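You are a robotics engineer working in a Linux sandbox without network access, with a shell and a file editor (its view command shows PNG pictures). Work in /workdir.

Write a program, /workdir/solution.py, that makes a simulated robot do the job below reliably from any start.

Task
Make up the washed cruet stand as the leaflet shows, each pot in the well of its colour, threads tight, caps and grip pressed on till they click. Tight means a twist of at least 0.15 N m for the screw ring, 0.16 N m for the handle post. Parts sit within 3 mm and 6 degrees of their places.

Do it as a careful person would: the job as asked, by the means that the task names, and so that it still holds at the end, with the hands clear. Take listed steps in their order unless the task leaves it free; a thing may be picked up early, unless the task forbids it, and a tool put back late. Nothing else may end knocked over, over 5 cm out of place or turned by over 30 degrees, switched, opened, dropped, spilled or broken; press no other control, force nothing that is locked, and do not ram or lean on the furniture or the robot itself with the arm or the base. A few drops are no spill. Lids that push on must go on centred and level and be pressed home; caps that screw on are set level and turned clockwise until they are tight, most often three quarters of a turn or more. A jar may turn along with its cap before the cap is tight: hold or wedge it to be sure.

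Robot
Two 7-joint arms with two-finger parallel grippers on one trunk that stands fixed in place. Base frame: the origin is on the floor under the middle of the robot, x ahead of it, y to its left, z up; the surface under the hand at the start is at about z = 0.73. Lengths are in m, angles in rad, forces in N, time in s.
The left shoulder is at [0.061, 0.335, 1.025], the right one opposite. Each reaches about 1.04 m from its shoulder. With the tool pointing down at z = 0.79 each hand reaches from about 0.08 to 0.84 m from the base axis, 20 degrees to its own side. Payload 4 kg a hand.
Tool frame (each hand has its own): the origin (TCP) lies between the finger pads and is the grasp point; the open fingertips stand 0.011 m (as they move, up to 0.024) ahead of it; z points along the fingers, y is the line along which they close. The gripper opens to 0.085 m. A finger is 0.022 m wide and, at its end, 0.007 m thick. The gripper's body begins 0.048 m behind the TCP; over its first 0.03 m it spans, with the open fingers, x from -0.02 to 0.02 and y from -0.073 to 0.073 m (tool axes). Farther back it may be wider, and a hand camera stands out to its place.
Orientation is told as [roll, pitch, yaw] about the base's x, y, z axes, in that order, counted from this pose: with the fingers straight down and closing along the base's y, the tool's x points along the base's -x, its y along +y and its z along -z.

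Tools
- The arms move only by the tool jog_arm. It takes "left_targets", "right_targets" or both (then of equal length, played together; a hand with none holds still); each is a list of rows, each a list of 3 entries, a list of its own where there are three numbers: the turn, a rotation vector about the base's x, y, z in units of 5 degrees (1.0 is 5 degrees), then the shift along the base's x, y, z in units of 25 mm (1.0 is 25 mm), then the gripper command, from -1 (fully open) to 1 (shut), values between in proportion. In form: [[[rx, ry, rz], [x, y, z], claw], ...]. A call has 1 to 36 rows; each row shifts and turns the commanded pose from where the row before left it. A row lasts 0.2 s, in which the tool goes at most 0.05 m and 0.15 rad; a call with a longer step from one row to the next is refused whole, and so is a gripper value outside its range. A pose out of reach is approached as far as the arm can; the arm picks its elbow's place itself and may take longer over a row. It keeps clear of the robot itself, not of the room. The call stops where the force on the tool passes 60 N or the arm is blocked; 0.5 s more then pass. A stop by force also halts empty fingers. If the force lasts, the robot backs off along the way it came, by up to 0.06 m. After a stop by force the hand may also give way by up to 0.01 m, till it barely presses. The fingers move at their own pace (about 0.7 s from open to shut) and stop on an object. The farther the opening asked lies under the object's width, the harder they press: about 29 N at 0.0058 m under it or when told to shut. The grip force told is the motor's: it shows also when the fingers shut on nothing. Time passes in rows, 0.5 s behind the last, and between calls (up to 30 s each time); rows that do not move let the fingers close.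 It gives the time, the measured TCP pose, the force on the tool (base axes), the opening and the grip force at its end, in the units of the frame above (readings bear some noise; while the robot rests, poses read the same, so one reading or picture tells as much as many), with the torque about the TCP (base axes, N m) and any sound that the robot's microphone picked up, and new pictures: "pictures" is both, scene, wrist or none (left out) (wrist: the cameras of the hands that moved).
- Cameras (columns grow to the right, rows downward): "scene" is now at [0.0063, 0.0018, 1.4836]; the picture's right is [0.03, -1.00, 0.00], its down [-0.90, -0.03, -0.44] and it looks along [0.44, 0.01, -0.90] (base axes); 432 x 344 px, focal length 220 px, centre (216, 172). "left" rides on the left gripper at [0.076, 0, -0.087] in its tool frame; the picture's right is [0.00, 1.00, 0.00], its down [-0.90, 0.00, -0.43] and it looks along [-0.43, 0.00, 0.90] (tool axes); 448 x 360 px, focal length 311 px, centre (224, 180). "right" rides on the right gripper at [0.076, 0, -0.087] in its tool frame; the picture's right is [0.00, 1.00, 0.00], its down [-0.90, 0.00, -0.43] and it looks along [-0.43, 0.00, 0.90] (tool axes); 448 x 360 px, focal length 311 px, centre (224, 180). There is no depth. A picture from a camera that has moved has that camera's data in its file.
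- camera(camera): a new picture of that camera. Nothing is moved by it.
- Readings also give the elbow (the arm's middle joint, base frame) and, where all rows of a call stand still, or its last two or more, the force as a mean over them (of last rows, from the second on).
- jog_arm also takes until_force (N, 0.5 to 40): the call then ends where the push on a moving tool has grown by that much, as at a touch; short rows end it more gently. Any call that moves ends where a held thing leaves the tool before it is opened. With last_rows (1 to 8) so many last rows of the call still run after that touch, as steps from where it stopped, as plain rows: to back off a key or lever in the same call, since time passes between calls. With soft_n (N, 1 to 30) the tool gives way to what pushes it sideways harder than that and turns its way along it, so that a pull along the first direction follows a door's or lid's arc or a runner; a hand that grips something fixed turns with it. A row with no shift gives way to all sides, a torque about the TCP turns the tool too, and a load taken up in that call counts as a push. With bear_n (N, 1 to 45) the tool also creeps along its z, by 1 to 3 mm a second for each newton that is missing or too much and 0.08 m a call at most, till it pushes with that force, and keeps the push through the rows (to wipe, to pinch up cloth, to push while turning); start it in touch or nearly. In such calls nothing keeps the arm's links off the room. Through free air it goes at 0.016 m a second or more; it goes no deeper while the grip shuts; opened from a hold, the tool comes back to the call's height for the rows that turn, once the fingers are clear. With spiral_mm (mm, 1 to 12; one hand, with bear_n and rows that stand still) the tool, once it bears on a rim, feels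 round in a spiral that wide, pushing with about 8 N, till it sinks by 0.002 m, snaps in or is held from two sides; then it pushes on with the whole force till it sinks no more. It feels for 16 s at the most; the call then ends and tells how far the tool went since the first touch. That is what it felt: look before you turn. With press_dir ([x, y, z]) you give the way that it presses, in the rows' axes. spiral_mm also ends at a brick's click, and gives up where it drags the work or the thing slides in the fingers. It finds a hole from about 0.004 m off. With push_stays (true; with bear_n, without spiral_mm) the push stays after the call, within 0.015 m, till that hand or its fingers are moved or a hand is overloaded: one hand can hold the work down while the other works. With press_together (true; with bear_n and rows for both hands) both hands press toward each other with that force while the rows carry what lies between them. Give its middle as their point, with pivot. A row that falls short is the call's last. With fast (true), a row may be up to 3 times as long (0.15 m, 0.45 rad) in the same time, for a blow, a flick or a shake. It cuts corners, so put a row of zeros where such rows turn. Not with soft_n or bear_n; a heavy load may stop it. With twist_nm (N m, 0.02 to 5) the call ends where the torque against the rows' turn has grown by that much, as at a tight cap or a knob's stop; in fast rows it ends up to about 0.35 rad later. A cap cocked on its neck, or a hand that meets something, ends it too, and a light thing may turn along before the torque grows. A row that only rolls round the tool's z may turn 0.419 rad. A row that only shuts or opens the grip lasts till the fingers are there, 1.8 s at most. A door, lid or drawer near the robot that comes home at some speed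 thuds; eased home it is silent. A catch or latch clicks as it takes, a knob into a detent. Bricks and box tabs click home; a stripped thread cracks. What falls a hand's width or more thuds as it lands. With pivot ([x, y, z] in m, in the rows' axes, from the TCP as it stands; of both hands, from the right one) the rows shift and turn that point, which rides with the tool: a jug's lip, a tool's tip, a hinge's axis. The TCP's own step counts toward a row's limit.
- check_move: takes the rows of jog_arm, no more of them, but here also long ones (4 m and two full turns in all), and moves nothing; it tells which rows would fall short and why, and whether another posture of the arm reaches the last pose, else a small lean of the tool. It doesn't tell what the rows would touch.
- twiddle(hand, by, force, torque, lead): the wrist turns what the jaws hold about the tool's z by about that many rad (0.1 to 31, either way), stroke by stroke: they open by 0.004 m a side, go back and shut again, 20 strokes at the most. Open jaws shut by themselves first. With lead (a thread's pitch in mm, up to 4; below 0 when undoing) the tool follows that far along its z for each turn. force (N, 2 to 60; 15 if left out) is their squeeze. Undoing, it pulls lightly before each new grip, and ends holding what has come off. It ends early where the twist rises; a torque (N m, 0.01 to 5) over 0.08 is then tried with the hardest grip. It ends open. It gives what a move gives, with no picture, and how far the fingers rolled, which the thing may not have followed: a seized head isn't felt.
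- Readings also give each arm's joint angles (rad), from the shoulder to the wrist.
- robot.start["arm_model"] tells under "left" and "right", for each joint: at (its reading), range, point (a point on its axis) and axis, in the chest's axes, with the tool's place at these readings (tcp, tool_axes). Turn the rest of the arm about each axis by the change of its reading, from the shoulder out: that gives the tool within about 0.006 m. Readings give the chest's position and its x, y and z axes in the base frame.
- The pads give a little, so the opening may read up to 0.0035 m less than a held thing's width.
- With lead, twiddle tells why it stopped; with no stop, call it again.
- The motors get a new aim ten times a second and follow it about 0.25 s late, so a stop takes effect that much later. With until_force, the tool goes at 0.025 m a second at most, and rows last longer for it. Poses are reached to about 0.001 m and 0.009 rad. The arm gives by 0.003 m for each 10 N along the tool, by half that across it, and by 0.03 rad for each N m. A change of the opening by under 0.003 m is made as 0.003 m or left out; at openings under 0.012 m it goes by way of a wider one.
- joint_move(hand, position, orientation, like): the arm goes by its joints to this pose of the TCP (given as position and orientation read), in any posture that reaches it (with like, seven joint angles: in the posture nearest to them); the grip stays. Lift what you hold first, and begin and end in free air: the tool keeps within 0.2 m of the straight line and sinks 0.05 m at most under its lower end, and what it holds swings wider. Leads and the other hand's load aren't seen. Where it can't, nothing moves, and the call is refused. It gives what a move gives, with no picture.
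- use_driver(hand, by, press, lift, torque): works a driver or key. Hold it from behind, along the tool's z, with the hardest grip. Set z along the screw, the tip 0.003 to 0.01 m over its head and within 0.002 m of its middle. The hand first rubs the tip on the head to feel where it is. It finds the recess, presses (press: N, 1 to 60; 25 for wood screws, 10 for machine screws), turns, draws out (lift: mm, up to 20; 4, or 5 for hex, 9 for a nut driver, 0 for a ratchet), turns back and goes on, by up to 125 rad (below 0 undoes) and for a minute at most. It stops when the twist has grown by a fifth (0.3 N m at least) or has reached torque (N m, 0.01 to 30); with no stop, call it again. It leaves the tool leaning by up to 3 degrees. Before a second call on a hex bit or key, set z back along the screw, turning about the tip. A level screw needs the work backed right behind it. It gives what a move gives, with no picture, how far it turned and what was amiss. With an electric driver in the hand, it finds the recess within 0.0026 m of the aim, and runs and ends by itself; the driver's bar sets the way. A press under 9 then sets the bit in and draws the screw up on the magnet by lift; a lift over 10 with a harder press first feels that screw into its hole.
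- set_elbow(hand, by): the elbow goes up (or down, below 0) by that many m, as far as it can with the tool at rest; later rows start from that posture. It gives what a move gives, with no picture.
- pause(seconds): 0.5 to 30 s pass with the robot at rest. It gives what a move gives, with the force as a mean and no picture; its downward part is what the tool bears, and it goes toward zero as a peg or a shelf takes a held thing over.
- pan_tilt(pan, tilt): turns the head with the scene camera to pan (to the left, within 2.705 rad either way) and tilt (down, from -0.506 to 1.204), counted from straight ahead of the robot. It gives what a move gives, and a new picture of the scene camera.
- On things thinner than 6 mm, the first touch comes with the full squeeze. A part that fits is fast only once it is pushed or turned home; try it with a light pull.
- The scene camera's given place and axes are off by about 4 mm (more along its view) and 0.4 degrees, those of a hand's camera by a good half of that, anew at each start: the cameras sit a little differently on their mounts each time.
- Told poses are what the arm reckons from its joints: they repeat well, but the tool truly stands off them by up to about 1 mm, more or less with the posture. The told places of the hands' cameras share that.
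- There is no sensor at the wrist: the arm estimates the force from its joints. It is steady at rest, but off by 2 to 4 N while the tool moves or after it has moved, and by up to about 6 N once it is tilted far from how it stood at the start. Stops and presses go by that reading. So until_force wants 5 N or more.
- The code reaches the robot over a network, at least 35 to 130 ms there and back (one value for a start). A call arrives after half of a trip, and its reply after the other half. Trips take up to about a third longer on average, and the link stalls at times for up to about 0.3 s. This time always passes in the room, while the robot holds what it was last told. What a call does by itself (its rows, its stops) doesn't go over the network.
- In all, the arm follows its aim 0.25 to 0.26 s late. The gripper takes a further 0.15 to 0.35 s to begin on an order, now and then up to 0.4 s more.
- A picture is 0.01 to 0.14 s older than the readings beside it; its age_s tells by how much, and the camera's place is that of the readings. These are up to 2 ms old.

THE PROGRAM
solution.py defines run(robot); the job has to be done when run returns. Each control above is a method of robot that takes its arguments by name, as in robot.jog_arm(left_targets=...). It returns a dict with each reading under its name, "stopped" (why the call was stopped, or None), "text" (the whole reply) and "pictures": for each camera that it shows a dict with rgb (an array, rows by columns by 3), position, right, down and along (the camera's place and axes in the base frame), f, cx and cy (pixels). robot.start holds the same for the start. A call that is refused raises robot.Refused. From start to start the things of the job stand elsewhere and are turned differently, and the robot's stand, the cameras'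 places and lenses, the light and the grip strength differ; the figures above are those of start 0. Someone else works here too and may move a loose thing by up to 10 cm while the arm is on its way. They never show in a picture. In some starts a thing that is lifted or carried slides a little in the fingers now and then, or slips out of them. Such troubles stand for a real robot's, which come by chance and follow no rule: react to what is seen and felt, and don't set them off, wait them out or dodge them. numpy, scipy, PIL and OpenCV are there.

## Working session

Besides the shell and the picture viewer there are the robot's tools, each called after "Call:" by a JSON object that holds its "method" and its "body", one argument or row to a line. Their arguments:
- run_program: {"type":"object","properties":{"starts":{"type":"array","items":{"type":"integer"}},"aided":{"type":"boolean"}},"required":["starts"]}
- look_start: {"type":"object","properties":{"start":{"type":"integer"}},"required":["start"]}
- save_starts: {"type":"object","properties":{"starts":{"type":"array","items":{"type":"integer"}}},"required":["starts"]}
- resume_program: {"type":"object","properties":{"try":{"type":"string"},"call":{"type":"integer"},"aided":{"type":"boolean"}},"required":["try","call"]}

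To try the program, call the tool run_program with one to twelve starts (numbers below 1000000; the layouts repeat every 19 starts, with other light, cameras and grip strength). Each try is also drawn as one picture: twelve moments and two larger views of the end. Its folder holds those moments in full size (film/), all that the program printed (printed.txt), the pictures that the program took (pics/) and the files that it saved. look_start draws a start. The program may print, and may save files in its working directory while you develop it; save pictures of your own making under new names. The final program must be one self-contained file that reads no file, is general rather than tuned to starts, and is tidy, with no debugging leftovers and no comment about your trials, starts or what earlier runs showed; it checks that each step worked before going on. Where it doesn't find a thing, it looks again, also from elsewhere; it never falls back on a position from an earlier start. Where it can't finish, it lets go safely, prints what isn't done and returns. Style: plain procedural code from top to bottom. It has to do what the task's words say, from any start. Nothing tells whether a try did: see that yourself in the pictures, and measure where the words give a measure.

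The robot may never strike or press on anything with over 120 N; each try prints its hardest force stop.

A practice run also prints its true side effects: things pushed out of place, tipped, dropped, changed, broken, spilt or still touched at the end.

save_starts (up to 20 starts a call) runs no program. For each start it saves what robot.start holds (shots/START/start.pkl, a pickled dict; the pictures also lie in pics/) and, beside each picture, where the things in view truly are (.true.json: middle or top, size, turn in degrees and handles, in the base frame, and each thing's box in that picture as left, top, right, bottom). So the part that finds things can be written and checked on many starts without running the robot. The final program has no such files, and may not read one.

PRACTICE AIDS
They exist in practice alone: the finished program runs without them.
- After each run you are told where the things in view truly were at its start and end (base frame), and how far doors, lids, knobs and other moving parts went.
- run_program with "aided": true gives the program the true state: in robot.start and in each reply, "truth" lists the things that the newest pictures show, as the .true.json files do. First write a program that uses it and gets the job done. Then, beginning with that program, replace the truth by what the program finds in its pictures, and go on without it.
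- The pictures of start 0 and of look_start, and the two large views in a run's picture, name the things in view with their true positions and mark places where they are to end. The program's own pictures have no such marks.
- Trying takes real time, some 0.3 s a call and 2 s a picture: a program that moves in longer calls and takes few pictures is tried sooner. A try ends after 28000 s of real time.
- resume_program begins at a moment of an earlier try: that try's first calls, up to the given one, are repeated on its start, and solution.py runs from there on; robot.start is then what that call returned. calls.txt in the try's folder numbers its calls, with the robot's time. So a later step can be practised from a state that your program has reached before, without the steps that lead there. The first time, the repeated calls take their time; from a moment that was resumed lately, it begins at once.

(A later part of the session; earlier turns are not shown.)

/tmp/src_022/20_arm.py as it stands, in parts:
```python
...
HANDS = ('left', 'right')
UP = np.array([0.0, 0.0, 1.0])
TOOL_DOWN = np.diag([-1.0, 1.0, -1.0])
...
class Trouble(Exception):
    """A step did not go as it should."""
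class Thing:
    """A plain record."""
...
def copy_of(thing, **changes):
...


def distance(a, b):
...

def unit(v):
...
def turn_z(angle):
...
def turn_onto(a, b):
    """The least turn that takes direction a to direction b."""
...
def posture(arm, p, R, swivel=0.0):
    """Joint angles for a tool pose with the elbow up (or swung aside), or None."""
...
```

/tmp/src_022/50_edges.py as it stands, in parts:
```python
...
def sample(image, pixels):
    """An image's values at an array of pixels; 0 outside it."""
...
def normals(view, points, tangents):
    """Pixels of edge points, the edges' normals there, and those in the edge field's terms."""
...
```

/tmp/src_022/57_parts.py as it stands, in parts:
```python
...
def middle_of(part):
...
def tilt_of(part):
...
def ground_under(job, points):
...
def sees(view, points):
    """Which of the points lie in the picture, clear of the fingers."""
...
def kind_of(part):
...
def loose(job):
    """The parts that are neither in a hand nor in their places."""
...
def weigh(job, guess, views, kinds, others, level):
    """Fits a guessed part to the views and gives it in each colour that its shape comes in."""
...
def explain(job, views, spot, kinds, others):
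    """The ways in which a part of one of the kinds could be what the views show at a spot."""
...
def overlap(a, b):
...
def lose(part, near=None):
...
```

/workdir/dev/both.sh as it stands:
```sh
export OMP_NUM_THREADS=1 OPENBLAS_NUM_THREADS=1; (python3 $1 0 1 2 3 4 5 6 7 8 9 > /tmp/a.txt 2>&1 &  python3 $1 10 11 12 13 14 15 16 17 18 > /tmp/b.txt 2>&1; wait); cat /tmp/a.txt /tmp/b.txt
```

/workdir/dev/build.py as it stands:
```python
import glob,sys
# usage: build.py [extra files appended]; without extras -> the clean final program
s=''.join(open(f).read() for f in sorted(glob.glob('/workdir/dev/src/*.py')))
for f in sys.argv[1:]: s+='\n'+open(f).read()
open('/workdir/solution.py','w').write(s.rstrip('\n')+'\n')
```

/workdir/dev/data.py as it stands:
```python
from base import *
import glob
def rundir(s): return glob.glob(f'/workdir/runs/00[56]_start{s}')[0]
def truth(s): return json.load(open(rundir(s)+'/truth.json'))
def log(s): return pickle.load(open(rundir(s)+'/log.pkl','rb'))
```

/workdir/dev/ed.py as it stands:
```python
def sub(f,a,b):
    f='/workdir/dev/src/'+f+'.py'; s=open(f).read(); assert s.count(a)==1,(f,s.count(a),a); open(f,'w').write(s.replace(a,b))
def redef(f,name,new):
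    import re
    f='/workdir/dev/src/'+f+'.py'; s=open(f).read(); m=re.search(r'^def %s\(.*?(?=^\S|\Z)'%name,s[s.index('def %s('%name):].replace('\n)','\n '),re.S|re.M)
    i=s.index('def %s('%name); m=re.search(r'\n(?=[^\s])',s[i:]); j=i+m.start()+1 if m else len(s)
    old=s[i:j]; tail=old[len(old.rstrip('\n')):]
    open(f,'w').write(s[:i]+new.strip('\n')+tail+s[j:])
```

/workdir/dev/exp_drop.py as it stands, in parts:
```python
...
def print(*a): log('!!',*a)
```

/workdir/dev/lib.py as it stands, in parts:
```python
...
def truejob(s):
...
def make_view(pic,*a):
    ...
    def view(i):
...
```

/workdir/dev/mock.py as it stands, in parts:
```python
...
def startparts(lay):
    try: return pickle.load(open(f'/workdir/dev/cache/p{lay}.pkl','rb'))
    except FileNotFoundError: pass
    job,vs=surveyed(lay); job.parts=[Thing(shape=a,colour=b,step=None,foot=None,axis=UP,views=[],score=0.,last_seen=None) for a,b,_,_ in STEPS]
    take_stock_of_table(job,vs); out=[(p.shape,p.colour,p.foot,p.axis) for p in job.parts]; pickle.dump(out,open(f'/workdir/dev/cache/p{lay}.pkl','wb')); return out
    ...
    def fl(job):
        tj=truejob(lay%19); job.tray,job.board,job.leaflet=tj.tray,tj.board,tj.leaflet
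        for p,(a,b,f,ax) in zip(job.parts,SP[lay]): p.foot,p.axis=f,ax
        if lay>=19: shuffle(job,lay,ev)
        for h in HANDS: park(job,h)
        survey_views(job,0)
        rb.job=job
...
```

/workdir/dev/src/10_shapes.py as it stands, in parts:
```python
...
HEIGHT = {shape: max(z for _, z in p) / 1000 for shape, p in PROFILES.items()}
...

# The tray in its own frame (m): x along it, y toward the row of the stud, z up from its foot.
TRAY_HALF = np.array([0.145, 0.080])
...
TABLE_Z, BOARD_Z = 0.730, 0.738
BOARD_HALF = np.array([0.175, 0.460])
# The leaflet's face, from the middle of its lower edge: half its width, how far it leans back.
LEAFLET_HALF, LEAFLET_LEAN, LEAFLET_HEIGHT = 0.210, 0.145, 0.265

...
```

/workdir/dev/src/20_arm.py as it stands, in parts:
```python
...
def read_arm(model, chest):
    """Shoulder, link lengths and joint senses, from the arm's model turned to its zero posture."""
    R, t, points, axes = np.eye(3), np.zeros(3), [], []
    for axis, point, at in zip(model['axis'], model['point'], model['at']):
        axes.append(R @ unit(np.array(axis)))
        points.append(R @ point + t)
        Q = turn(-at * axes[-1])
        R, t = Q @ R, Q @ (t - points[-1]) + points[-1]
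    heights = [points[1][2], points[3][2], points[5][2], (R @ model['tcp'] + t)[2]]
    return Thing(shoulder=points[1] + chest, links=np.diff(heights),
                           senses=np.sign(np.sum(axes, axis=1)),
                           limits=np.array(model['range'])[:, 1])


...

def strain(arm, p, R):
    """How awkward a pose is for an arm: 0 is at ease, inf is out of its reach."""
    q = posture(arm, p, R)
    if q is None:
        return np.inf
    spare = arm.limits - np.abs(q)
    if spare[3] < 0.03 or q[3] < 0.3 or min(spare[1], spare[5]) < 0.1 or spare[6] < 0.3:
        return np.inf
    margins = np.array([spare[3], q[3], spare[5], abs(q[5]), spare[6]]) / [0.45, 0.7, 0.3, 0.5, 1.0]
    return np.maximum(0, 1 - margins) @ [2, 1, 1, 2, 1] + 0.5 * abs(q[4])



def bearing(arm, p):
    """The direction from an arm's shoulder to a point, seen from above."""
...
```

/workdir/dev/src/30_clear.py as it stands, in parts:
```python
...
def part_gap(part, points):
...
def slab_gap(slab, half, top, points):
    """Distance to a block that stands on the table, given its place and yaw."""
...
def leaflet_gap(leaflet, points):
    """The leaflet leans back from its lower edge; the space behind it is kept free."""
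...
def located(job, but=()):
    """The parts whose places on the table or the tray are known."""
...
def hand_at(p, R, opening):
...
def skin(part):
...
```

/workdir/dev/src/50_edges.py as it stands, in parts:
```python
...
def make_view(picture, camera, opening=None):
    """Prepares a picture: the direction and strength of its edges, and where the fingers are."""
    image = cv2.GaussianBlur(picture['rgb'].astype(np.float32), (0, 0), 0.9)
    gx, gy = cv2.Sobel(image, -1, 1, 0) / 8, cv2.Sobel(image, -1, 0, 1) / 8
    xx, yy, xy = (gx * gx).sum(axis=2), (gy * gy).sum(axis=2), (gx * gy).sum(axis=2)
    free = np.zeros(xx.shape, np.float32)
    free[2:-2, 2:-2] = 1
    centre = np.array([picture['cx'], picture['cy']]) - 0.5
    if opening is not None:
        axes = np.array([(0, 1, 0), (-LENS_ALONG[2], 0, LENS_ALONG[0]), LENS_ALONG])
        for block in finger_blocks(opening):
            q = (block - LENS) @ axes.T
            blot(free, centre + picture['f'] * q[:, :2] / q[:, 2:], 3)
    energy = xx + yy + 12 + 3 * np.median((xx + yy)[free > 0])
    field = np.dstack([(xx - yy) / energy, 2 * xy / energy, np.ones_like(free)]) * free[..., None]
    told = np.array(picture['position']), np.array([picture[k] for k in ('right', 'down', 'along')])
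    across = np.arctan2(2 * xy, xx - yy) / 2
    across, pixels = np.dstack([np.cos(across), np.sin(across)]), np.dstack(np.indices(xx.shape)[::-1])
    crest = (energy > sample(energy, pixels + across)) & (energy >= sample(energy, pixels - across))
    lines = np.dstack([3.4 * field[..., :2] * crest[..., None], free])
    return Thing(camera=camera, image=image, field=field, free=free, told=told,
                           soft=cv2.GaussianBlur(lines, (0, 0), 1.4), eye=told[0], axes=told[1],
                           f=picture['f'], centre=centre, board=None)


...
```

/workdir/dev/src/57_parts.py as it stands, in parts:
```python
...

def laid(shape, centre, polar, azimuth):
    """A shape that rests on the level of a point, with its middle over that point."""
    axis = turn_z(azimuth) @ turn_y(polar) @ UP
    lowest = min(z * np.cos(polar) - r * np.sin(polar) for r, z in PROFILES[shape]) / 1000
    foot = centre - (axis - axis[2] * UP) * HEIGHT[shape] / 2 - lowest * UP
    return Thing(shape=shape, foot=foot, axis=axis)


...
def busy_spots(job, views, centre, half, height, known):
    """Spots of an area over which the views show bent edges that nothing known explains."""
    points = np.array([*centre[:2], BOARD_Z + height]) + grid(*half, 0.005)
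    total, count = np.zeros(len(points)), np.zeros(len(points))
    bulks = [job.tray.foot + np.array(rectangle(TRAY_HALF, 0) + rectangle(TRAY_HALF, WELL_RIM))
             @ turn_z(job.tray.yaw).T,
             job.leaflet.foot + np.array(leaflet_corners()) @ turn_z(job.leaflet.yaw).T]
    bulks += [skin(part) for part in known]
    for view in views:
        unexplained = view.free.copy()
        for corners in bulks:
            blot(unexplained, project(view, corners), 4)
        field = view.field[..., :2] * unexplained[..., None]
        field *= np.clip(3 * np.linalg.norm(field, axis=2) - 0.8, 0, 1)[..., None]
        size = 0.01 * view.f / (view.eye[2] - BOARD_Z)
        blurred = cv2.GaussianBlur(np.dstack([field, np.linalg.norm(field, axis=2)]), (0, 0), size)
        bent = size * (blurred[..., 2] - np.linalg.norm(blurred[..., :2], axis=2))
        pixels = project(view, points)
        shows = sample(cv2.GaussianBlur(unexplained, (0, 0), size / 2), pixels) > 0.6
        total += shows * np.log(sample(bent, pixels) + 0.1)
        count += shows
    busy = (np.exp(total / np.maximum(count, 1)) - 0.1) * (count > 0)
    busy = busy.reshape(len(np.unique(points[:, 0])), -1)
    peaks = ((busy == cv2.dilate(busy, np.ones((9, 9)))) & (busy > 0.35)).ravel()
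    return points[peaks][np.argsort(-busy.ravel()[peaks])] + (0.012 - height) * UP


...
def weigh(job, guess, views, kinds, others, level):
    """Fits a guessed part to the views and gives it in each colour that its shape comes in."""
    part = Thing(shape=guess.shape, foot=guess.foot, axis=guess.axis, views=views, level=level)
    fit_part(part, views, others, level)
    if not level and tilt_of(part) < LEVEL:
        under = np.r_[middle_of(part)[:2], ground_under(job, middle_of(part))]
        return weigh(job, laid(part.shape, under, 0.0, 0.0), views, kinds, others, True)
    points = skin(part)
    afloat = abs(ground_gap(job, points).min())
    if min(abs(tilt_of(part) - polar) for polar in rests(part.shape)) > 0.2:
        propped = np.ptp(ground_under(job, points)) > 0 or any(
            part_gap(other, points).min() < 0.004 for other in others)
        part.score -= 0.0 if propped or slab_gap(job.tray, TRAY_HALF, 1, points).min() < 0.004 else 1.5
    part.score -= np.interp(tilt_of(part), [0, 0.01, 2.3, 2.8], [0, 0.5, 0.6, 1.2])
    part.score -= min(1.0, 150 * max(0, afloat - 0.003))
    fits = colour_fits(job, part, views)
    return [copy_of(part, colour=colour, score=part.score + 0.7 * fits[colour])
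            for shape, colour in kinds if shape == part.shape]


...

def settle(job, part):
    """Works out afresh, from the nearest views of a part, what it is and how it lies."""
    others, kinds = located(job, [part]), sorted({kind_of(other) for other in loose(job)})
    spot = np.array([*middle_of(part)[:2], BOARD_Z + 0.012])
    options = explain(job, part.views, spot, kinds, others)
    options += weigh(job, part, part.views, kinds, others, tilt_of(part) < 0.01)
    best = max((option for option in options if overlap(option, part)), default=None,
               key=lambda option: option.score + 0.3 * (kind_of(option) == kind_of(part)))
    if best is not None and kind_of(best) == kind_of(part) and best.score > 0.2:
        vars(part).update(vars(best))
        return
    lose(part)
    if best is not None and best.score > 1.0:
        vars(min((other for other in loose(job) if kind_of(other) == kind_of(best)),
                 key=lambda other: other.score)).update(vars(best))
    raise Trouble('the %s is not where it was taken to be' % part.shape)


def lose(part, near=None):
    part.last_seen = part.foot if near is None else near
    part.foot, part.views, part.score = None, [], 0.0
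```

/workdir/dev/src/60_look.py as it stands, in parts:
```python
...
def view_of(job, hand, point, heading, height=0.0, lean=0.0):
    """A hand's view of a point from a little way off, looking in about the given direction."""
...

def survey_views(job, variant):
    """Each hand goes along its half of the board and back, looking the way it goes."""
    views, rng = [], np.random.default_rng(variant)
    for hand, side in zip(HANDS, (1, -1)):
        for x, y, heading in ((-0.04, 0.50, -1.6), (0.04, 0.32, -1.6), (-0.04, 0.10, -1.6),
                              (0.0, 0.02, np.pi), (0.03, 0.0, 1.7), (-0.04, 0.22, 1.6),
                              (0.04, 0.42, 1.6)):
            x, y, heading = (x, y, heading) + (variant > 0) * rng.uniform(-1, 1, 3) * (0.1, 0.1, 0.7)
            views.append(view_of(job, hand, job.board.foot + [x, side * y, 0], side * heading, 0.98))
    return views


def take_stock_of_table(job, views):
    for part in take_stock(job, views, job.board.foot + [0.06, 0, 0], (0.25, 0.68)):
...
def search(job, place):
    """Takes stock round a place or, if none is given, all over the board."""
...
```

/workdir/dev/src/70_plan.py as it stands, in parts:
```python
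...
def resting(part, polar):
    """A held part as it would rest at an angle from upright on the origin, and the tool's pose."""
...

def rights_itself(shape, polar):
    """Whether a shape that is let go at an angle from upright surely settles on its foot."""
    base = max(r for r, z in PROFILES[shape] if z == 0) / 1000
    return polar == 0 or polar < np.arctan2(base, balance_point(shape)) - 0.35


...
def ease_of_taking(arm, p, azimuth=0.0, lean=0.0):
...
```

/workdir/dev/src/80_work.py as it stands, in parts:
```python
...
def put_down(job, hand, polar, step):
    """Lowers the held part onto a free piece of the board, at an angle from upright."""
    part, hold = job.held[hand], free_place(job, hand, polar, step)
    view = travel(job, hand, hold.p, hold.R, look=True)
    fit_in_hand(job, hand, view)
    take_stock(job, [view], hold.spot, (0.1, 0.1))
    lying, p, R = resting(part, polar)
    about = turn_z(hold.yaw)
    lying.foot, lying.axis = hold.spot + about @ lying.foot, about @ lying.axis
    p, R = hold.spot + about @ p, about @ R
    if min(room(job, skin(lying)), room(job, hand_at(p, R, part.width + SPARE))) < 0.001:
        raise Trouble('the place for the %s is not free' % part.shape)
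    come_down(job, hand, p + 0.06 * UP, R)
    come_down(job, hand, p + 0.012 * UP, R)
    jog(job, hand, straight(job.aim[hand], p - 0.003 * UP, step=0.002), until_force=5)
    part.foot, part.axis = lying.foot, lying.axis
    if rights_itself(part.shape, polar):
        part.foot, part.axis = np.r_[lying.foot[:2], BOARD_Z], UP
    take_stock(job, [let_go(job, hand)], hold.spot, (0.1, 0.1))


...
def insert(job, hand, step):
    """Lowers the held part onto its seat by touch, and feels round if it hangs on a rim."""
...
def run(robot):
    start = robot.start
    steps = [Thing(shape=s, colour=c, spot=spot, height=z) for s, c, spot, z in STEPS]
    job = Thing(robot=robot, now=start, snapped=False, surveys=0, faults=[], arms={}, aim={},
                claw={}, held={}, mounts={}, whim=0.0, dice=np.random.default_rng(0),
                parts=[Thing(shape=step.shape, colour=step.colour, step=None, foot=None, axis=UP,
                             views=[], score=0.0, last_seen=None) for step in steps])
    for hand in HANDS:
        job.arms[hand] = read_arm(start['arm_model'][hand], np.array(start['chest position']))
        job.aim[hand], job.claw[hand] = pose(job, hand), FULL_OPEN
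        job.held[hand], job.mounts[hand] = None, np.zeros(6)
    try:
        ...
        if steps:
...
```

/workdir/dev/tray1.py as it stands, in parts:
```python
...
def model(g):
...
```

```bash
cd /workdir && grep -h -o "out of reach.*" runs/02*/out.txt | sed 's/row [0-9]*//g' | cut -c1-200 | sort | uniq -c | sort -rn | head; cat > dev/t_trunk.py <<'E'
from lib import *
import re,glob
job=truejob(0); arm=job.arms['left']; print(arm.links, arm.shoulder)
W=[]
for f in glob.glob('runs/02*/out.txt'):
    for l in open(f):
        m=re.search(r' ([lr]) n\d+ p\[([^]]*)\] o\[([^]]*)\]',l)
        if m:
            p=np.array(m[2].split(),float); R=Rotation.from_euler('xyz',np.array(m[3].split(),float)).as_matrix()@TOOL_DOWN
            w=p-arm.links[2]*R[:,2]
            if w[0]<.26 and abs(w[1])<.45: W.append((*np.round(w,2),m[1],'meet the' in l))
import collections
for k,n in sorted(collections.Counter(W).items())[:40]: print([float(x) for x in k[:3]],k[3:],n)
E
python3 dev/t_trunk.py
```

```text
     11 out of reach, approached as far as the arm can:  (: joint 1, 3, 6 at its end (1 is at the shoulder); short by 0.037 m and 0.0 rad)']
      4 out of reach, approached as far as the arm can:  (: the arm would meet the other arm; short by 0.038 m and 0.0 rad)']
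      3 out of reach, approached as far as the arm can:  (: the arm would meet the other arm; short by 0.036 m and 0.0 rad)']
      2 out of reach, approached as far as the arm can:  (: the arm would meet the other arm; short by 0.037 m and 0.0 rad)']
      2 out of reach, approached as far as the arm can:  (: the arm would meet the other arm; short by 0.033 m and 0.0 rad)']
      2 out of reach, approached as far as the arm can:  (: the arm would meet the other arm; short by 0.027 m and 0.122 rad)']
      2 out of reach, approached as far as the arm can:  (: the arm would meet the other arm; short by 0.006 m and 0.122 rad)']
      2 out of reach, approached as far as the arm can:  (: the arm would meet the other arm; short by 0.002 m and 0.105 rad)']
      1 out of reach, approached as far as the arm can:  (: the arm would meet the robot's body; short by 0.009 m and 0.0 rad)"]
      1 out of reach, approached as far as the arm can:  (: the arm would meet the other arm; short by 0.04 m and 0.07 rad)']
[0.42077706 0.31436982 0.30950015] [0.05995338 0.33539331 1.0247    ]
[0.04, -0.25, 1.08] ('l', True) 1
[0.04, -0.25, 1.09] ('l', True) 1
[0.04, -0.25, 1.12] ('l', False) 4
[0.04, -0.25, 1.16] ('l', False) 2
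[0.04, -0.24, 1.08] ('l', True) 6
[0.04, -0.24, 1.12] ('l', False) 8
[0.04, -0.24, 1.13] ('l', False) 3
[0.04, -0.24, 1.16] ('l', False) 7
[0.04, -0.24, 1.17] ('l', False) 6
[0.05, -0.25, 1.09] ('l', True) 4
[0.05, -0.25, 1.12] ('l', False) 6
[0.05, -0.25, 1.13] ('l', False) 1
[0.05, -0.25, 1.16] ('l', False) 5
[0.05, -0.25, 1.17] ('l', False) 2
[0.05, -0.24, 1.12] ('l', False) 1
[0.05, -0.24, 1.16] ('l', False) 1
[0.05, -0.24, 1.17] ('l', False) 1
[0.07, 0.26, 1.22] ('r', False) 1
[0.07, 0.26, 1.22] ('r', True) 3
[0.07, 0.27, 1.26] ('r', False) 1
[0.1, 0.16, 1.07] ('r', False) 1
[0.1, 0.16, 1.19] ('r', False) 1
[0.1, 0.16, 1.23] ('r', False) 1
[0.11, 0.16, 1.01] ('r', False) 2
[0.11, 0.16, 1.24] ('r', False) 1
[0.15, 0.07, 0.91] ('l', False) 1
[0.15, 0.07, 0.92] ('l', False) 1
[0.15, 0.07, 1.15] ('l', False) 1
[0.15, 0.08, 0.94] ('l', False) 1
[0.15, 0.08, 1.09] ('l', False) 1
[0.15, 0.08, 1.13] ('l', False) 1
[0.17, -0.33, 0.94] ('l', False) 2
[0.17, -0.33, 0.95] ('l', False) 1
[0.17, -0.33, 1.0] ('l', False) 1
[0.17, -0.33, 1.02] ('l', False) 1
[0.17, -0.33, 1.07] ('l', True) 1
[0.17, -0.33, 1.13] ('l', False) 1
[0.17, -0.33, 1.16] ('l', False) 1
[0.17, -0.33, 1.17] ('l', False) 1
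[0.18, -0.31, 1.23] ('l', True) 6
```

```bash
cd /workdir && cat > dev/t_trunk.py <<'E'
from lib import *
import re,glob,collections
job=truejob(0); arm=job.arms['left']
W=[]
for f in sorted(glob.glob('runs/02*/out.txt')):
    for l in open(f):
        m=re.search(r's (\w+) +\w* ([lr]) n\d+ p\[([^]]*)\] o\[([^]]*)\]',l)
        if m and 'out of reach' in l:
            p=np.array(m[3].split(),float); R=Rotation.from_euler('xyz',np.array(m[4].split(),float)).as_matrix()@TOOL_DOWN
            w=p-arm.links[2]*R[:,2]
            W.append((f[5:-8],m[1],m[2],str(np.round(p,1)),str(np.round(w,2)),re.search(r'\(row \d+: ([^;]*)',l)[1][-22:]))
for k,n in collections.Counter(W).items(): print(*k,n)
E
python3 dev/t_trunk.py | cut -c1-140 | head -50
```

```text
020_start38 put_down r [ 0.5 -0.3  1. ] [ 0.68 -0.33  1.25] (1 is at the shoulder) 1
020_start38 put_down r [ 0.5 -0.3  1. ] [ 0.68 -0.34  1.25] (1 is at the shoulder) 1
020_start38 put_down r [ 0.5 -0.3  1. ] [ 0.67 -0.34  1.25] (1 is at the shoulder) 1
020_start38 put_down r [ 0.5 -0.3  1. ] [ 0.67 -0.33  1.25] (1 is at the shoulder) 1
020_start38 put_down r [ 0.5 -0.3  1. ] [ 0.67 -0.33  1.26] (1 is at the shoulder) 2
020_start38 put_down r [ 0.5 -0.3  1. ] [ 0.67 -0.33  1.27] (1 is at the shoulder) 2
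020_start38 put_down r [ 0.5 -0.3  1. ] [ 0.66 -0.33  1.27] (1 is at the shoulder) 1
020_start38 put_down r [ 0.5 -0.3  1. ] [ 0.66 -0.33  1.28] (1 is at the shoulder) 2
020_start38 put_down r [ 0.5 -0.3  1. ] [ 0.66 -0.33  1.29] (1 is at the shoulder) 1
020_start38 put_down r [ 0.5 -0.3  1. ] [ 0.65 -0.33  1.29] (1 is at the shoulder) 1
021_start68 let_go l [0.5 0.2 0.9] [0.23 0.05 1.  ]  meet the robot's body 1
025_start103 put_down r [0.3 0.2 1. ] [0.07 0.26 1.22] uld meet the other arm 2
025_start103 come_down r [0.3 0.2 1. ] [0.07 0.26 1.22] uld meet the other arm 1
025_start113 come_down l [ 0.3 -0.1  0.9] [ 0.04 -0.24  1.08] uld meet the other arm 6
025_start113 come_down l [ 0.3 -0.1  0.9] [ 0.04 -0.25  1.08] uld meet the other arm 1
025_start113 come_down l [ 0.3 -0.1  0.9] [ 0.04 -0.25  1.09] uld meet the other arm 1
025_start113 come_down l [ 0.3 -0.1  0.9] [ 0.05 -0.25  1.09] uld meet the other arm 4
025_start113 pick_up l [ 0.3 -0.1  1. ] [ 0.18 -0.31  1.23] uld meet the other arm 4
025_start113 come_down l [ 0.3 -0.1  1. ] [ 0.18 -0.31  1.23] uld meet the other arm 2
025_start113 pick_up l [ 0.3 -0.1  1. ] [ 0.35 -0.27  1.27] (1 is at the shoulder) 1
025_start113 pick_up l [ 0.3 -0.1  1. ] [ 0.34 -0.27  1.27] (1 is at the shoulder) 1
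025_start113 come_down l [ 0.3 -0.1  0.9] [ 0.17 -0.33  1.07] uld meet the other arm 1
```

```bash
cd /workdir && cat > /tmp/e1.py <<'E'
import sys; sys.path.insert(0,'/workdir/dev')
from ed import *
sub('10_shapes',"""# The tray in its own frame""","""# Parts that look much alike from both ends: the radius of a circle that shows at one end alone
# (m), and which end that is (1 for the top, -1 for the foot).
END_MARKS = {
    'liner': (0.019, 1), 'chilli pot': (0.023, 1), 'toothpick pot': (0.0116, 1),
    'shaker': (0.0121, 1), 'dust cap': (0.014, -1), 'cap': (0.0155, -1), 'sifter': (0.012, -1),
    'ring': (0.017, -1),
}

# The tray in its own frame""")
sub('10_shapes',"""BOARD_HALF = np.array([0.175, 0.460])
""","""BOARD_HALF = np.array([0.175, 0.460])
TABLE_HALF, TABLE_MIDDLE = np.array([0.435, 0.710]), np.array([0.245, 0, 0])  # from the board's
""")
sub('20_arm',"""    return Thing(shoulder=points[1] + chest, links=np.diff(heights),
                           senses=np.sign(np.sum(axes, axis=1)),
                           limits=np.array(model['range'])[:, 1])
""","""    return Thing(shoulder=points[1] + chest, links=np.diff(heights),
                 senses=np.sign(np.sum(axes, axis=1)), limits=np.array(model['range'])[:, 1])
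""")
redef('20_arm','strain','''
def strain(arm, p, R):
    """How awkward a pose is for an arm: 0 is at ease, inf is out of its reach."""
    q, wrist = posture(arm, p, R), p - arm.links[2] * R[:, 2]
    if q is None or distance(wrist[:2], arm.shoulder[:2] * [1, -1]) < 0.2:
        return np.inf
    spare = arm.limits - np.abs(q)
    if spare[3] < 0.03 or q[3] < 0.3 or min(spare[1], spare[5]) < 0.1 or spare[6] < 0.3:
        return np.inf
    margins = np.array([spare[3], q[3], spare[5], abs(q[5]), spare[6]]) / [0.45, 0.7, 0.3, 0.5, 1.0]
    return np.maximum(0, 1 - margins) @ [2, 1, 1, 2, 1] + 0.5 * abs(q[4])
''')
sub('20_arm',"abs(q[4])\n\n\n\n","abs(q[4])\n\n\n")
sub('57_parts',"""def laid(shape""",'''def on_open_table(job, points):
    """Which of the points are over the table, and not in the leaflet's lee."""
    table = copy_of(job.board, foot=job.board.foot + turn_z(job.board.yaw) @ TABLE_MIDDLE)
    return (slab_gap(table, TABLE_HALF, 1, points) < 0) & (leaflet_gap(job.leaflet, points) > 0.01)


def laid(shape''')
sub('57_parts',"""    busy = (np.exp(total / np.maximum(count, 1)) - 0.1) * (count > 0)
""","""    busy = (np.exp(total / np.maximum(count, 1)) - 0.1) * (count > 0) * on_open_table(job, points)
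""")
sub('57_parts','def settle(job','''def end_for_end(part):
    return copy_of(part, foot=part.foot + HEIGHT[part.shape] * part.axis, axis=-part.axis)


def way_of_top(part, view):
    """Which way a part's top points, if a near view shows whether one end bears its mark."""
    (radius, marked), sight = END_MARKS[part.shape], view.eye - middle_of(part)
    outward = part.axis * np.sign(sight @ part.axis)
    end = middle_of(part) + outward * HEIGHT[part.shape] / 2
    ring = np.array([turn_onto(UP, outward) @ turn_z(k * np.pi / 24)[0] for k in range(48)])
    shows = sees(view, end + radius * ring)
    if np.linalg.norm(sight) > 0.22 or unit(sight) @ outward < 0.6 or shows.mean() < 0.6:
        return None
    circles = [normals(view, end + r * ring[shows], np.cross(outward, ring[shows]))
               for r in radius - np.arange(0, 0.004, 0.0005)]
    clear = np.max([(sample(view.field, pixels)[:, :2] * pattern).sum(axis=1)
                    for pixels, _, pattern in circles], axis=0)
    return outward * marked * np.sign(clear.mean() - 0.5)


def settle(job''')
redef('57_parts','settle','''
def settle(job, part):
    """Works out afresh, from the nearest views of a part, what it is and how it lies. One that
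    has been handled or has fallen may also be the wrong way up."""
    others, kinds = located(job, [part]), sorted({kind_of(other) for other in loose(job)})
    spot = np.array([*middle_of(part)[:2], BOARD_Z + 0.012])
    refitted = weigh(job, part, part.views, kinds, others, tilt_of(part) < 0.01)
    options = explain(job, part.views, spot, kinds, others) + refitted
    if part.shape in END_MARKS and part.last_seen is not None and part.views:
        way = way_of_top(refitted[0], part.views[0])
        part.top_way = part.top_way if way is None else way
        options += weigh(job, end_for_end(refitted[0]), part.views, kinds, others, False)
        options = [o for o in options if o.shape != part.shape or o.axis @ part.top_way > -0.5]
    best = max((option for option in options if overlap(option, part)), default=None,
               key=lambda option: option.score + 0.3 * (kind_of(option) == kind_of(part)))
    if best is not None and kind_of(best) == kind_of(part) and best.score > 0.2:
        vars(part).update(vars(best))
        return
    lose(part)
    if best is not None and best.score > 1.0:
        vars(min((other for other in loose(job) if kind_of(other) == kind_of(best)),
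                 key=lambda other: other.score)).update(vars(best))
    raise Trouble('the %s is not where it was taken to be' % part.shape)
''')
sub('57_parts',"part.foot, part.views, part.score = None, [], 0.0","part.foot, part.views, part.score, part.top_way = None, [], 0.0, np.zeros(3)")
sub('80_work',"views=[], score=0.0, last_seen=None) for step in steps])","views=[], score=0.0, last_seen=None, top_way=np.zeros(3))\n                       for step in steps])")
sub('80_work',"""        part.foot, part.axis = np.r_[lying.foot[:2], BOARD_Z], UP
""","""        part.foot, part.axis = np.r_[lying.foot[:2], BOARD_Z], UP
    part.top_way = part.axis
""")
sub('70_plan','def rights_itself','''def setting_down(part, polar):
    """As resting, with the tool high enough for the fingertips to clear the ground."""
    lying, p, R = resting(part, polar)
    return lying, p + max(0.0, 0.002 - hand_at(p, R, part.width)[:, 2].min()) * UP, R


def rights_itself''')
sub('70_plan',"    lying, p, R = resting(part, polar)\n    spots","    lying, p, R = setting_down(part, polar)\n    spots")
sub('80_work',"    lying, p, R = resting(part, polar)\n","    lying, p, R = setting_down(part, polar)\n")
E
python3 /tmp/e1.py; grep -n "last_seen=None" dev/*.py | cut -c1-60
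sed -i 's/last_seen=None/last_seen=None,top_way=np.zeros(3)/' dev/lib.py dev/mock.py dev/mock_far.py; grep -n "top_way" dev/*.py | cut -c1-80
cat > dev/t_flip5.py <<'E'
from t_flip3 import *
G=collections.defaultdict(list); bad=[]
for run,n,who,a,f,v0 in D:
    if a.shape not in END_MARKS: continue
    v=make_view(dict(rgb=v0.rgb,cx=v0.centre[0]+.5,cy=v0.centre[1]+.5,f=v0.f,position=v0.eye,right=v0.axes[0],down=v0.axes[1],along=v0.axes[2]),'left')
    v.free=v0.free.astype(np.float32); v.field*=v.free[...,None]
    w=way_of_top(a,v); near=distance(v.eye,middle_of(a))<.22
    r='-' if w is None else 'ok' if (w[2]<0)==bool(f) else 'BAD'
    if near: G[a.shape,f].append(r)
    if r=='BAD': bad.append((run,n,who,a.shape,f))
for k in sorted(G): print(k,dict(collections.Counter(G[k])))
print(bad)
E
python3 dev/t_flip5.py
```

```text
dev/exp5.py:4:        parts=[Thing(shape=s,colour=c,foot=Non
dev/lib.py:51:def fresh(job): job.parts=[Thing(shape=a,colou
dev/mock.py:44:    job,vs=surveyed(lay); job.parts=[Thing(sh
dev/lib.py:51:def fresh(job): job.parts=[Thing(shape=a,colour=b,step=None,foot=N
dev/mock.py:44:    job,vs=surveyed(lay); job.parts=[Thing(shape=a,colour=b,step=
('cap', 0) {'ok': 25}
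('cap', 1) {'ok': 9}
('chilli pot', 0) {'ok': 28}
('chilli pot', 1) {'ok': 2}
('dust cap', 0) {'ok': 46}
('dust cap', 1) {'ok': 1}
('liner', 0) {'ok': 26}
('liner', 1) {'ok': 1}
('ring', 0) {'ok': 48}
('shaker', 0) {'ok': 58}
('sifter', 0) {'ok': 54}
('sifter', 1) {'ok': 6, '-': 2}
('toothpick pot', 0) {'ok': 29}
[]
```

```bash
cd /workdir && python3 dev/build.py && awk 'length>100{print FILENAME":"FNR": "$0}' dev/src/*.py; grep -n -B1 -A1 -P '^\s+$' solution.py | head; python3 - <<'E'
import re
s=open('/workdir/solution.py').read()
for m in re.finditer(r'\n{4,}',s): print('blank',s[:m.start()].count('\n')+1)
for m in re.finditer(r'[^\n]\n\n(# ---|def |@lru|class )',s): print('one blank',s[:m.start()].count('\n')+1,m[1])
E
```

```text
dev/src/50_edges.py:23:     across, pixels = np.dstack([np.cos(across), np.sin(across)]), np.dstack(np.indices(xx.shape)[::-1])
dev/src/57_parts.py:134:     """A shape's pose near a spot that suits the views best, for each of some angles from upright."""
dev/src/57_parts.py:175:         part.score -= 0.0 if propped or slab_gap(job.tray, TRAY_HALF, 1, points).min() < 0.004 else 1.5
dev/src/57_parts.py:208:         part_gap(one, middle_of(other)[None])[0] < 0.004 or part_gap(one, skin(other)).min() < -0.005
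dev/src/60_look.py:29:             x, y, heading = (x, y, heading) + (variant > 0) * rng.uniform(-1, 1, 3) * (0.1, 0.1, 0.7)
dev/src/60_look.py:30:             views.append(view_of(job, hand, job.board.foot + [x, side * y, 0], side * heading, 0.98))
dev/src/70_plan.py:190:                     hold.cost += min(20, *(ease_of_taking(arm, spots[k] + 0.03 * UP, np.arctan2(y, x),
dev/src/80_work.py:112:     """Brings the held part over its seat by two looks at both; gives the tool's pose for the seat."""
one blank 7 # ---
one blank 232 # ---
one blank 236 def 
one blank 346 def 
one blank 520 # ---
one blank 524 def 
one blank 752 # ---
one blank 756 def 
one blank 1170 def 
one blank 1536 def 
```

```bash
cd /workdir && cat > /tmp/e2.py <<'E'
import sys,glob; sys.path.insert(0,'/workdir/dev')
from ed import *
sub('50_edges',"""    across = np.arctan2(2 * xy, xx - yy) / 2
    across, pixels = np.dstack([np.cos(across), np.sin(across)]), np.dstack(np.indices(xx.shape)[::-1])
""","""    angle, pixels = np.arctan2(2 * xy, xx - yy) / 2, np.dstack(np.indices(xx.shape)[::-1])
    across = np.dstack([np.cos(angle), np.sin(angle)])
""")
sub('50_edges',"""                           soft=cv2.GaussianBlur(lines, (0, 0), 1.4), eye=told[0], axes=told[1],
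                           f=picture['f'], centre=centre, board=None)""","""                 soft=cv2.GaussianBlur(lines, (0, 0), 1.4), eye=told[0], axes=told[1],
                 f=picture['f'], centre=centre, board=None)""")
sub('57_parts',"A shape's pose near a spot that suits the views best, for each of some angles from upright.","For each of some angles from upright, a shape's pose near a spot that suits best.")
sub('57_parts',"""        propped = np.ptp(ground_under(job, points)) > 0 or any(
            part_gap(other, points).min() < 0.004 for other in others)
        part.score -= 0.0 if propped or slab_gap(job.tray, TRAY_HALF, 1, points).min() < 0.004 else 1.5
""","""        gaps = [slab_gap(job.tray, TRAY_HALF, 1, points)] + [part_gap(o, points) for o in others]
        propped = np.ptp(ground_under(job, points)) > 0 or np.min(gaps) < 0.004
        part.score -= 0.0 if propped else 1.5
""")
sub('57_parts',"""        part_gap(one, middle_of(other)[None])[0] < 0.004 or part_gap(one, skin(other)).min() < -0.005
        for one, other in ((a, b), (b, a)))""","""        part_gap(one, middle_of(other)[None])[0] < 0.004
        or part_gap(one, skin(other)).min() < -0.005 for one, other in ((a, b), (b, a)))""")
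redef('60_look','survey_views','''
def survey_views(job, variant):
    """Each hand goes along its half of the board and back, looking the way it goes. Later
    surveys look from somewhat different places."""
    views, dice = [], np.random.default_rng(variant)
    for hand, side in zip(HANDS, (1, -1)):
        for stop in ((-0.04, 0.50, -1.6), (0.04, 0.32, -1.6), (-0.04, 0.10, -1.6), (0, 0.02, np.pi),
                     (0.03, 0, 1.7), (-0.04, 0.22, 1.6), (0.04, 0.42, 1.6)):
            x, y, heading = stop + (variant > 0) * dice.uniform(-1, 1, 3) * (0.1, 0.1, 0.7)
            point = job.board.foot + [x, side * y, 0]
            views.append(view_of(job, hand, point, side * heading, 0.98))
    return views
''')
sub('70_plan',"""                    hold.cost += min(20, *(ease_of_taking(arm, spots[k] + 0.03 * UP, np.arctan2(y, x),
                                                          polar / 2) for arm in job.arms.values()))
""","""                    retaking = spots[k] + 0.03 * UP, np.arctan2(y, x), polar / 2
                    hold.cost += min(20, *(ease_of_taking(a, *retaking) for a in job.arms.values()))
""")
sub('80_work',"Brings the held part over its seat by two looks at both; gives the tool's pose for the seat.","Brings the held part over its seat by two looks at both; gives the tool's pose to seat it.")
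fs=sorted(glob.glob('/workdir/dev/src/*.py'))
for k,f in enumerate(fs):
    s=open(f).read().strip('\n')+'\n'; open(f,'w').write(('\n\n' if k else '')+s)
E
python3 /tmp/e2.py; python3 dev/build.py;  awk 'length>100{print FILENAME":"FNR": "$0}' dev/src/*.py; (bash dev/both.sh dev/mock.py 2>&1 | cut -c1-200 | tail -30)
```

```text
0: 416 calls 131 pics 4 jm 1151s cpu 14s | OK; r shaker 88->14 tool 18 cost 3.5; Q[ 2.  -0.1 -0.5  0.1]; r sifter 41->0 tool 21 cost 1.2; r dust cap 0->0 tool 19 cost 0.5; l lid 20->0 tool 20 cost 1.0
1: 444 calls 141 pics 2 jm 1212s cpu 15s | OK; l cruet 0->0 tool 0 cost 0.0; l chilli pot 0->0 tool 0 cost 0.0; l liner 0->0 tool 0 cost 0.1; l pourer 0->0 tool 0 cost 0.1; r ring 18->0 tool 18 cost 0
2: 363 calls 109 pics 2 jm 1029s cpu 9s | OK  {'load 0.001 move<travel cruet': 1}
3: 410 calls 125 pics 8 jm 1115s cpu 12s | OK; l cruet 91->0 tool 41 cost 2.3; Q[ 0.9  0.5  1.8 -2.5]; r toothpick pot 89->0 tool 39 cost 2.5; Q[ 2.1 -0.  -0.5  0. ]; l lid 20->0 tool 20 cost 1.3  {}
4: 421 calls 130 pics 7 jm 1144s cpu 12s | OK; r shaker 88->14 tool 18 cost 3.2; Q[ 2.1 -1.4 -0.9  0.4]; r toothpick pot 89->0 tool 39 cost 2.6; Q[ 2.1 -1.5 -0.8  0.6]; r liner 0->0 tool 0 cost 0.0; l
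5: 374 calls 115 pics 2 jm 1046s cpu 9s | OK; r sifter 31->0 tool 11 cost 1.0  {}
6: 404 calls 126 pics 5 jm 1109s cpu 11s | OK; l cruet 91->90 tool 1 cost 11.2; l cruet 90->0 tool 30 cost 2.3; Q[ 1.7  0.  -0.4 -0. ]; r sifter 40->0 tool 20 cost 1.2  {}
7: 373 calls 115 pics 2 jm 1041s cpu 11s | OK; pourer direct cost 2.8; ring direct cost 3.3; dust cap direct cost 3.4; r cap 13->0 tool 13 cost 1.8  {}
8: 362 calls 109 pics 2 jm 1018s cpu 10s | OK  {}
9: 414 calls 130 pics 4 jm 1136s cpu 15s | OK; l chilli pot 14->0 tool 4 cost 0.2; l liner 21->0 tool 31 cost 0.8; l grip 0->0 tool 10 cost 0.2; l lid 22->0 tool 12 cost 1.0; cap direct cost 3.7  {}
10: 360 calls 109 pics 2 jm 1010s cpu 9s | OK  {}
11: 447 calls 137 pics 8 jm 1237s cpu 14s | OK; l cruet 90->0 tool 30 cost 2.4; Q[ 1.7  0.1 -0.4 -0.1]; r toothpick pot 0->0 tool 10 cost 0.3; l pourer 0->0 tool 0 cost 0.4; l pourer 121->14 tool 51 c
12: 371 calls 115 pics 2 jm 1021s cpu 11s | OK; l liner 20->0 tool 10 cost 0.3; sifter direct cost 2.9; lid direct cost 2.8  {}
13: 403 calls 126 pics 3 jm 1104s cpu 12s | OK; l cruet 90->0 tool 40 cost 2.3; Q[ 2.  -0.  -0.4  0. ]; sifter direct cost 3.7; r ring 17->0 tool 17 cost 0.5; r cap 10->14 tool 9 cost 2.2  {}
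14: 445 calls 137 pics 8 jm 1208s cpu 13s | OK; l cruet 0->0 tool 0 cost 0.0; l cruet 91->0 tool 34 cost 3.7; Q[ 2.  -1.1 -0.8  0.4]; l pourer 0->0 tool 0 cost 0.1; l pourer 122->14 tool 52 cost 5.3; 
15: 375 calls 115 pics 2 jm 1053s cpu 10s | OK; pourer direct cost 3.3; r cap 12->0 tool 12 cost 0.7  {}
16: 401 calls 127 pics 2 jm 1095s cpu 11s | OK; r post 0->0 tool 0 cost 0.0; r toothpick pot 0->0 tool 10 cost 0.2; r sifter 0->0 tool 0 cost 0.0; r ring 23->0 tool 3 cost 0.8  {}
17: 406 calls 126 pics 5 jm 1117s cpu 11s | OK; r shaker 89->90 tool 0 cost 11.2; r shaker 90->0 tool 30 cost 2.3; Q[ 1.7 -0.2 -0.5  0.1]; l liner 22->0 tool 2 cost 0.3  {}
18: 412 calls 130 pics 4 jm 1110s cpu 14s | OK; r ring 20->0 tool 20 cost 0.5; r dust cap 0->0 tool 10 cost 0.2; r dust cap 91->0 tool 61 cost 3.0; r cap 11->0 tool 11 cost 1.7  {}
```

```bash
cd /workdir && python3 dev/build.py dev/dbg.py && cp -r dev/src dev/src_026
```

```text
(no output)
```

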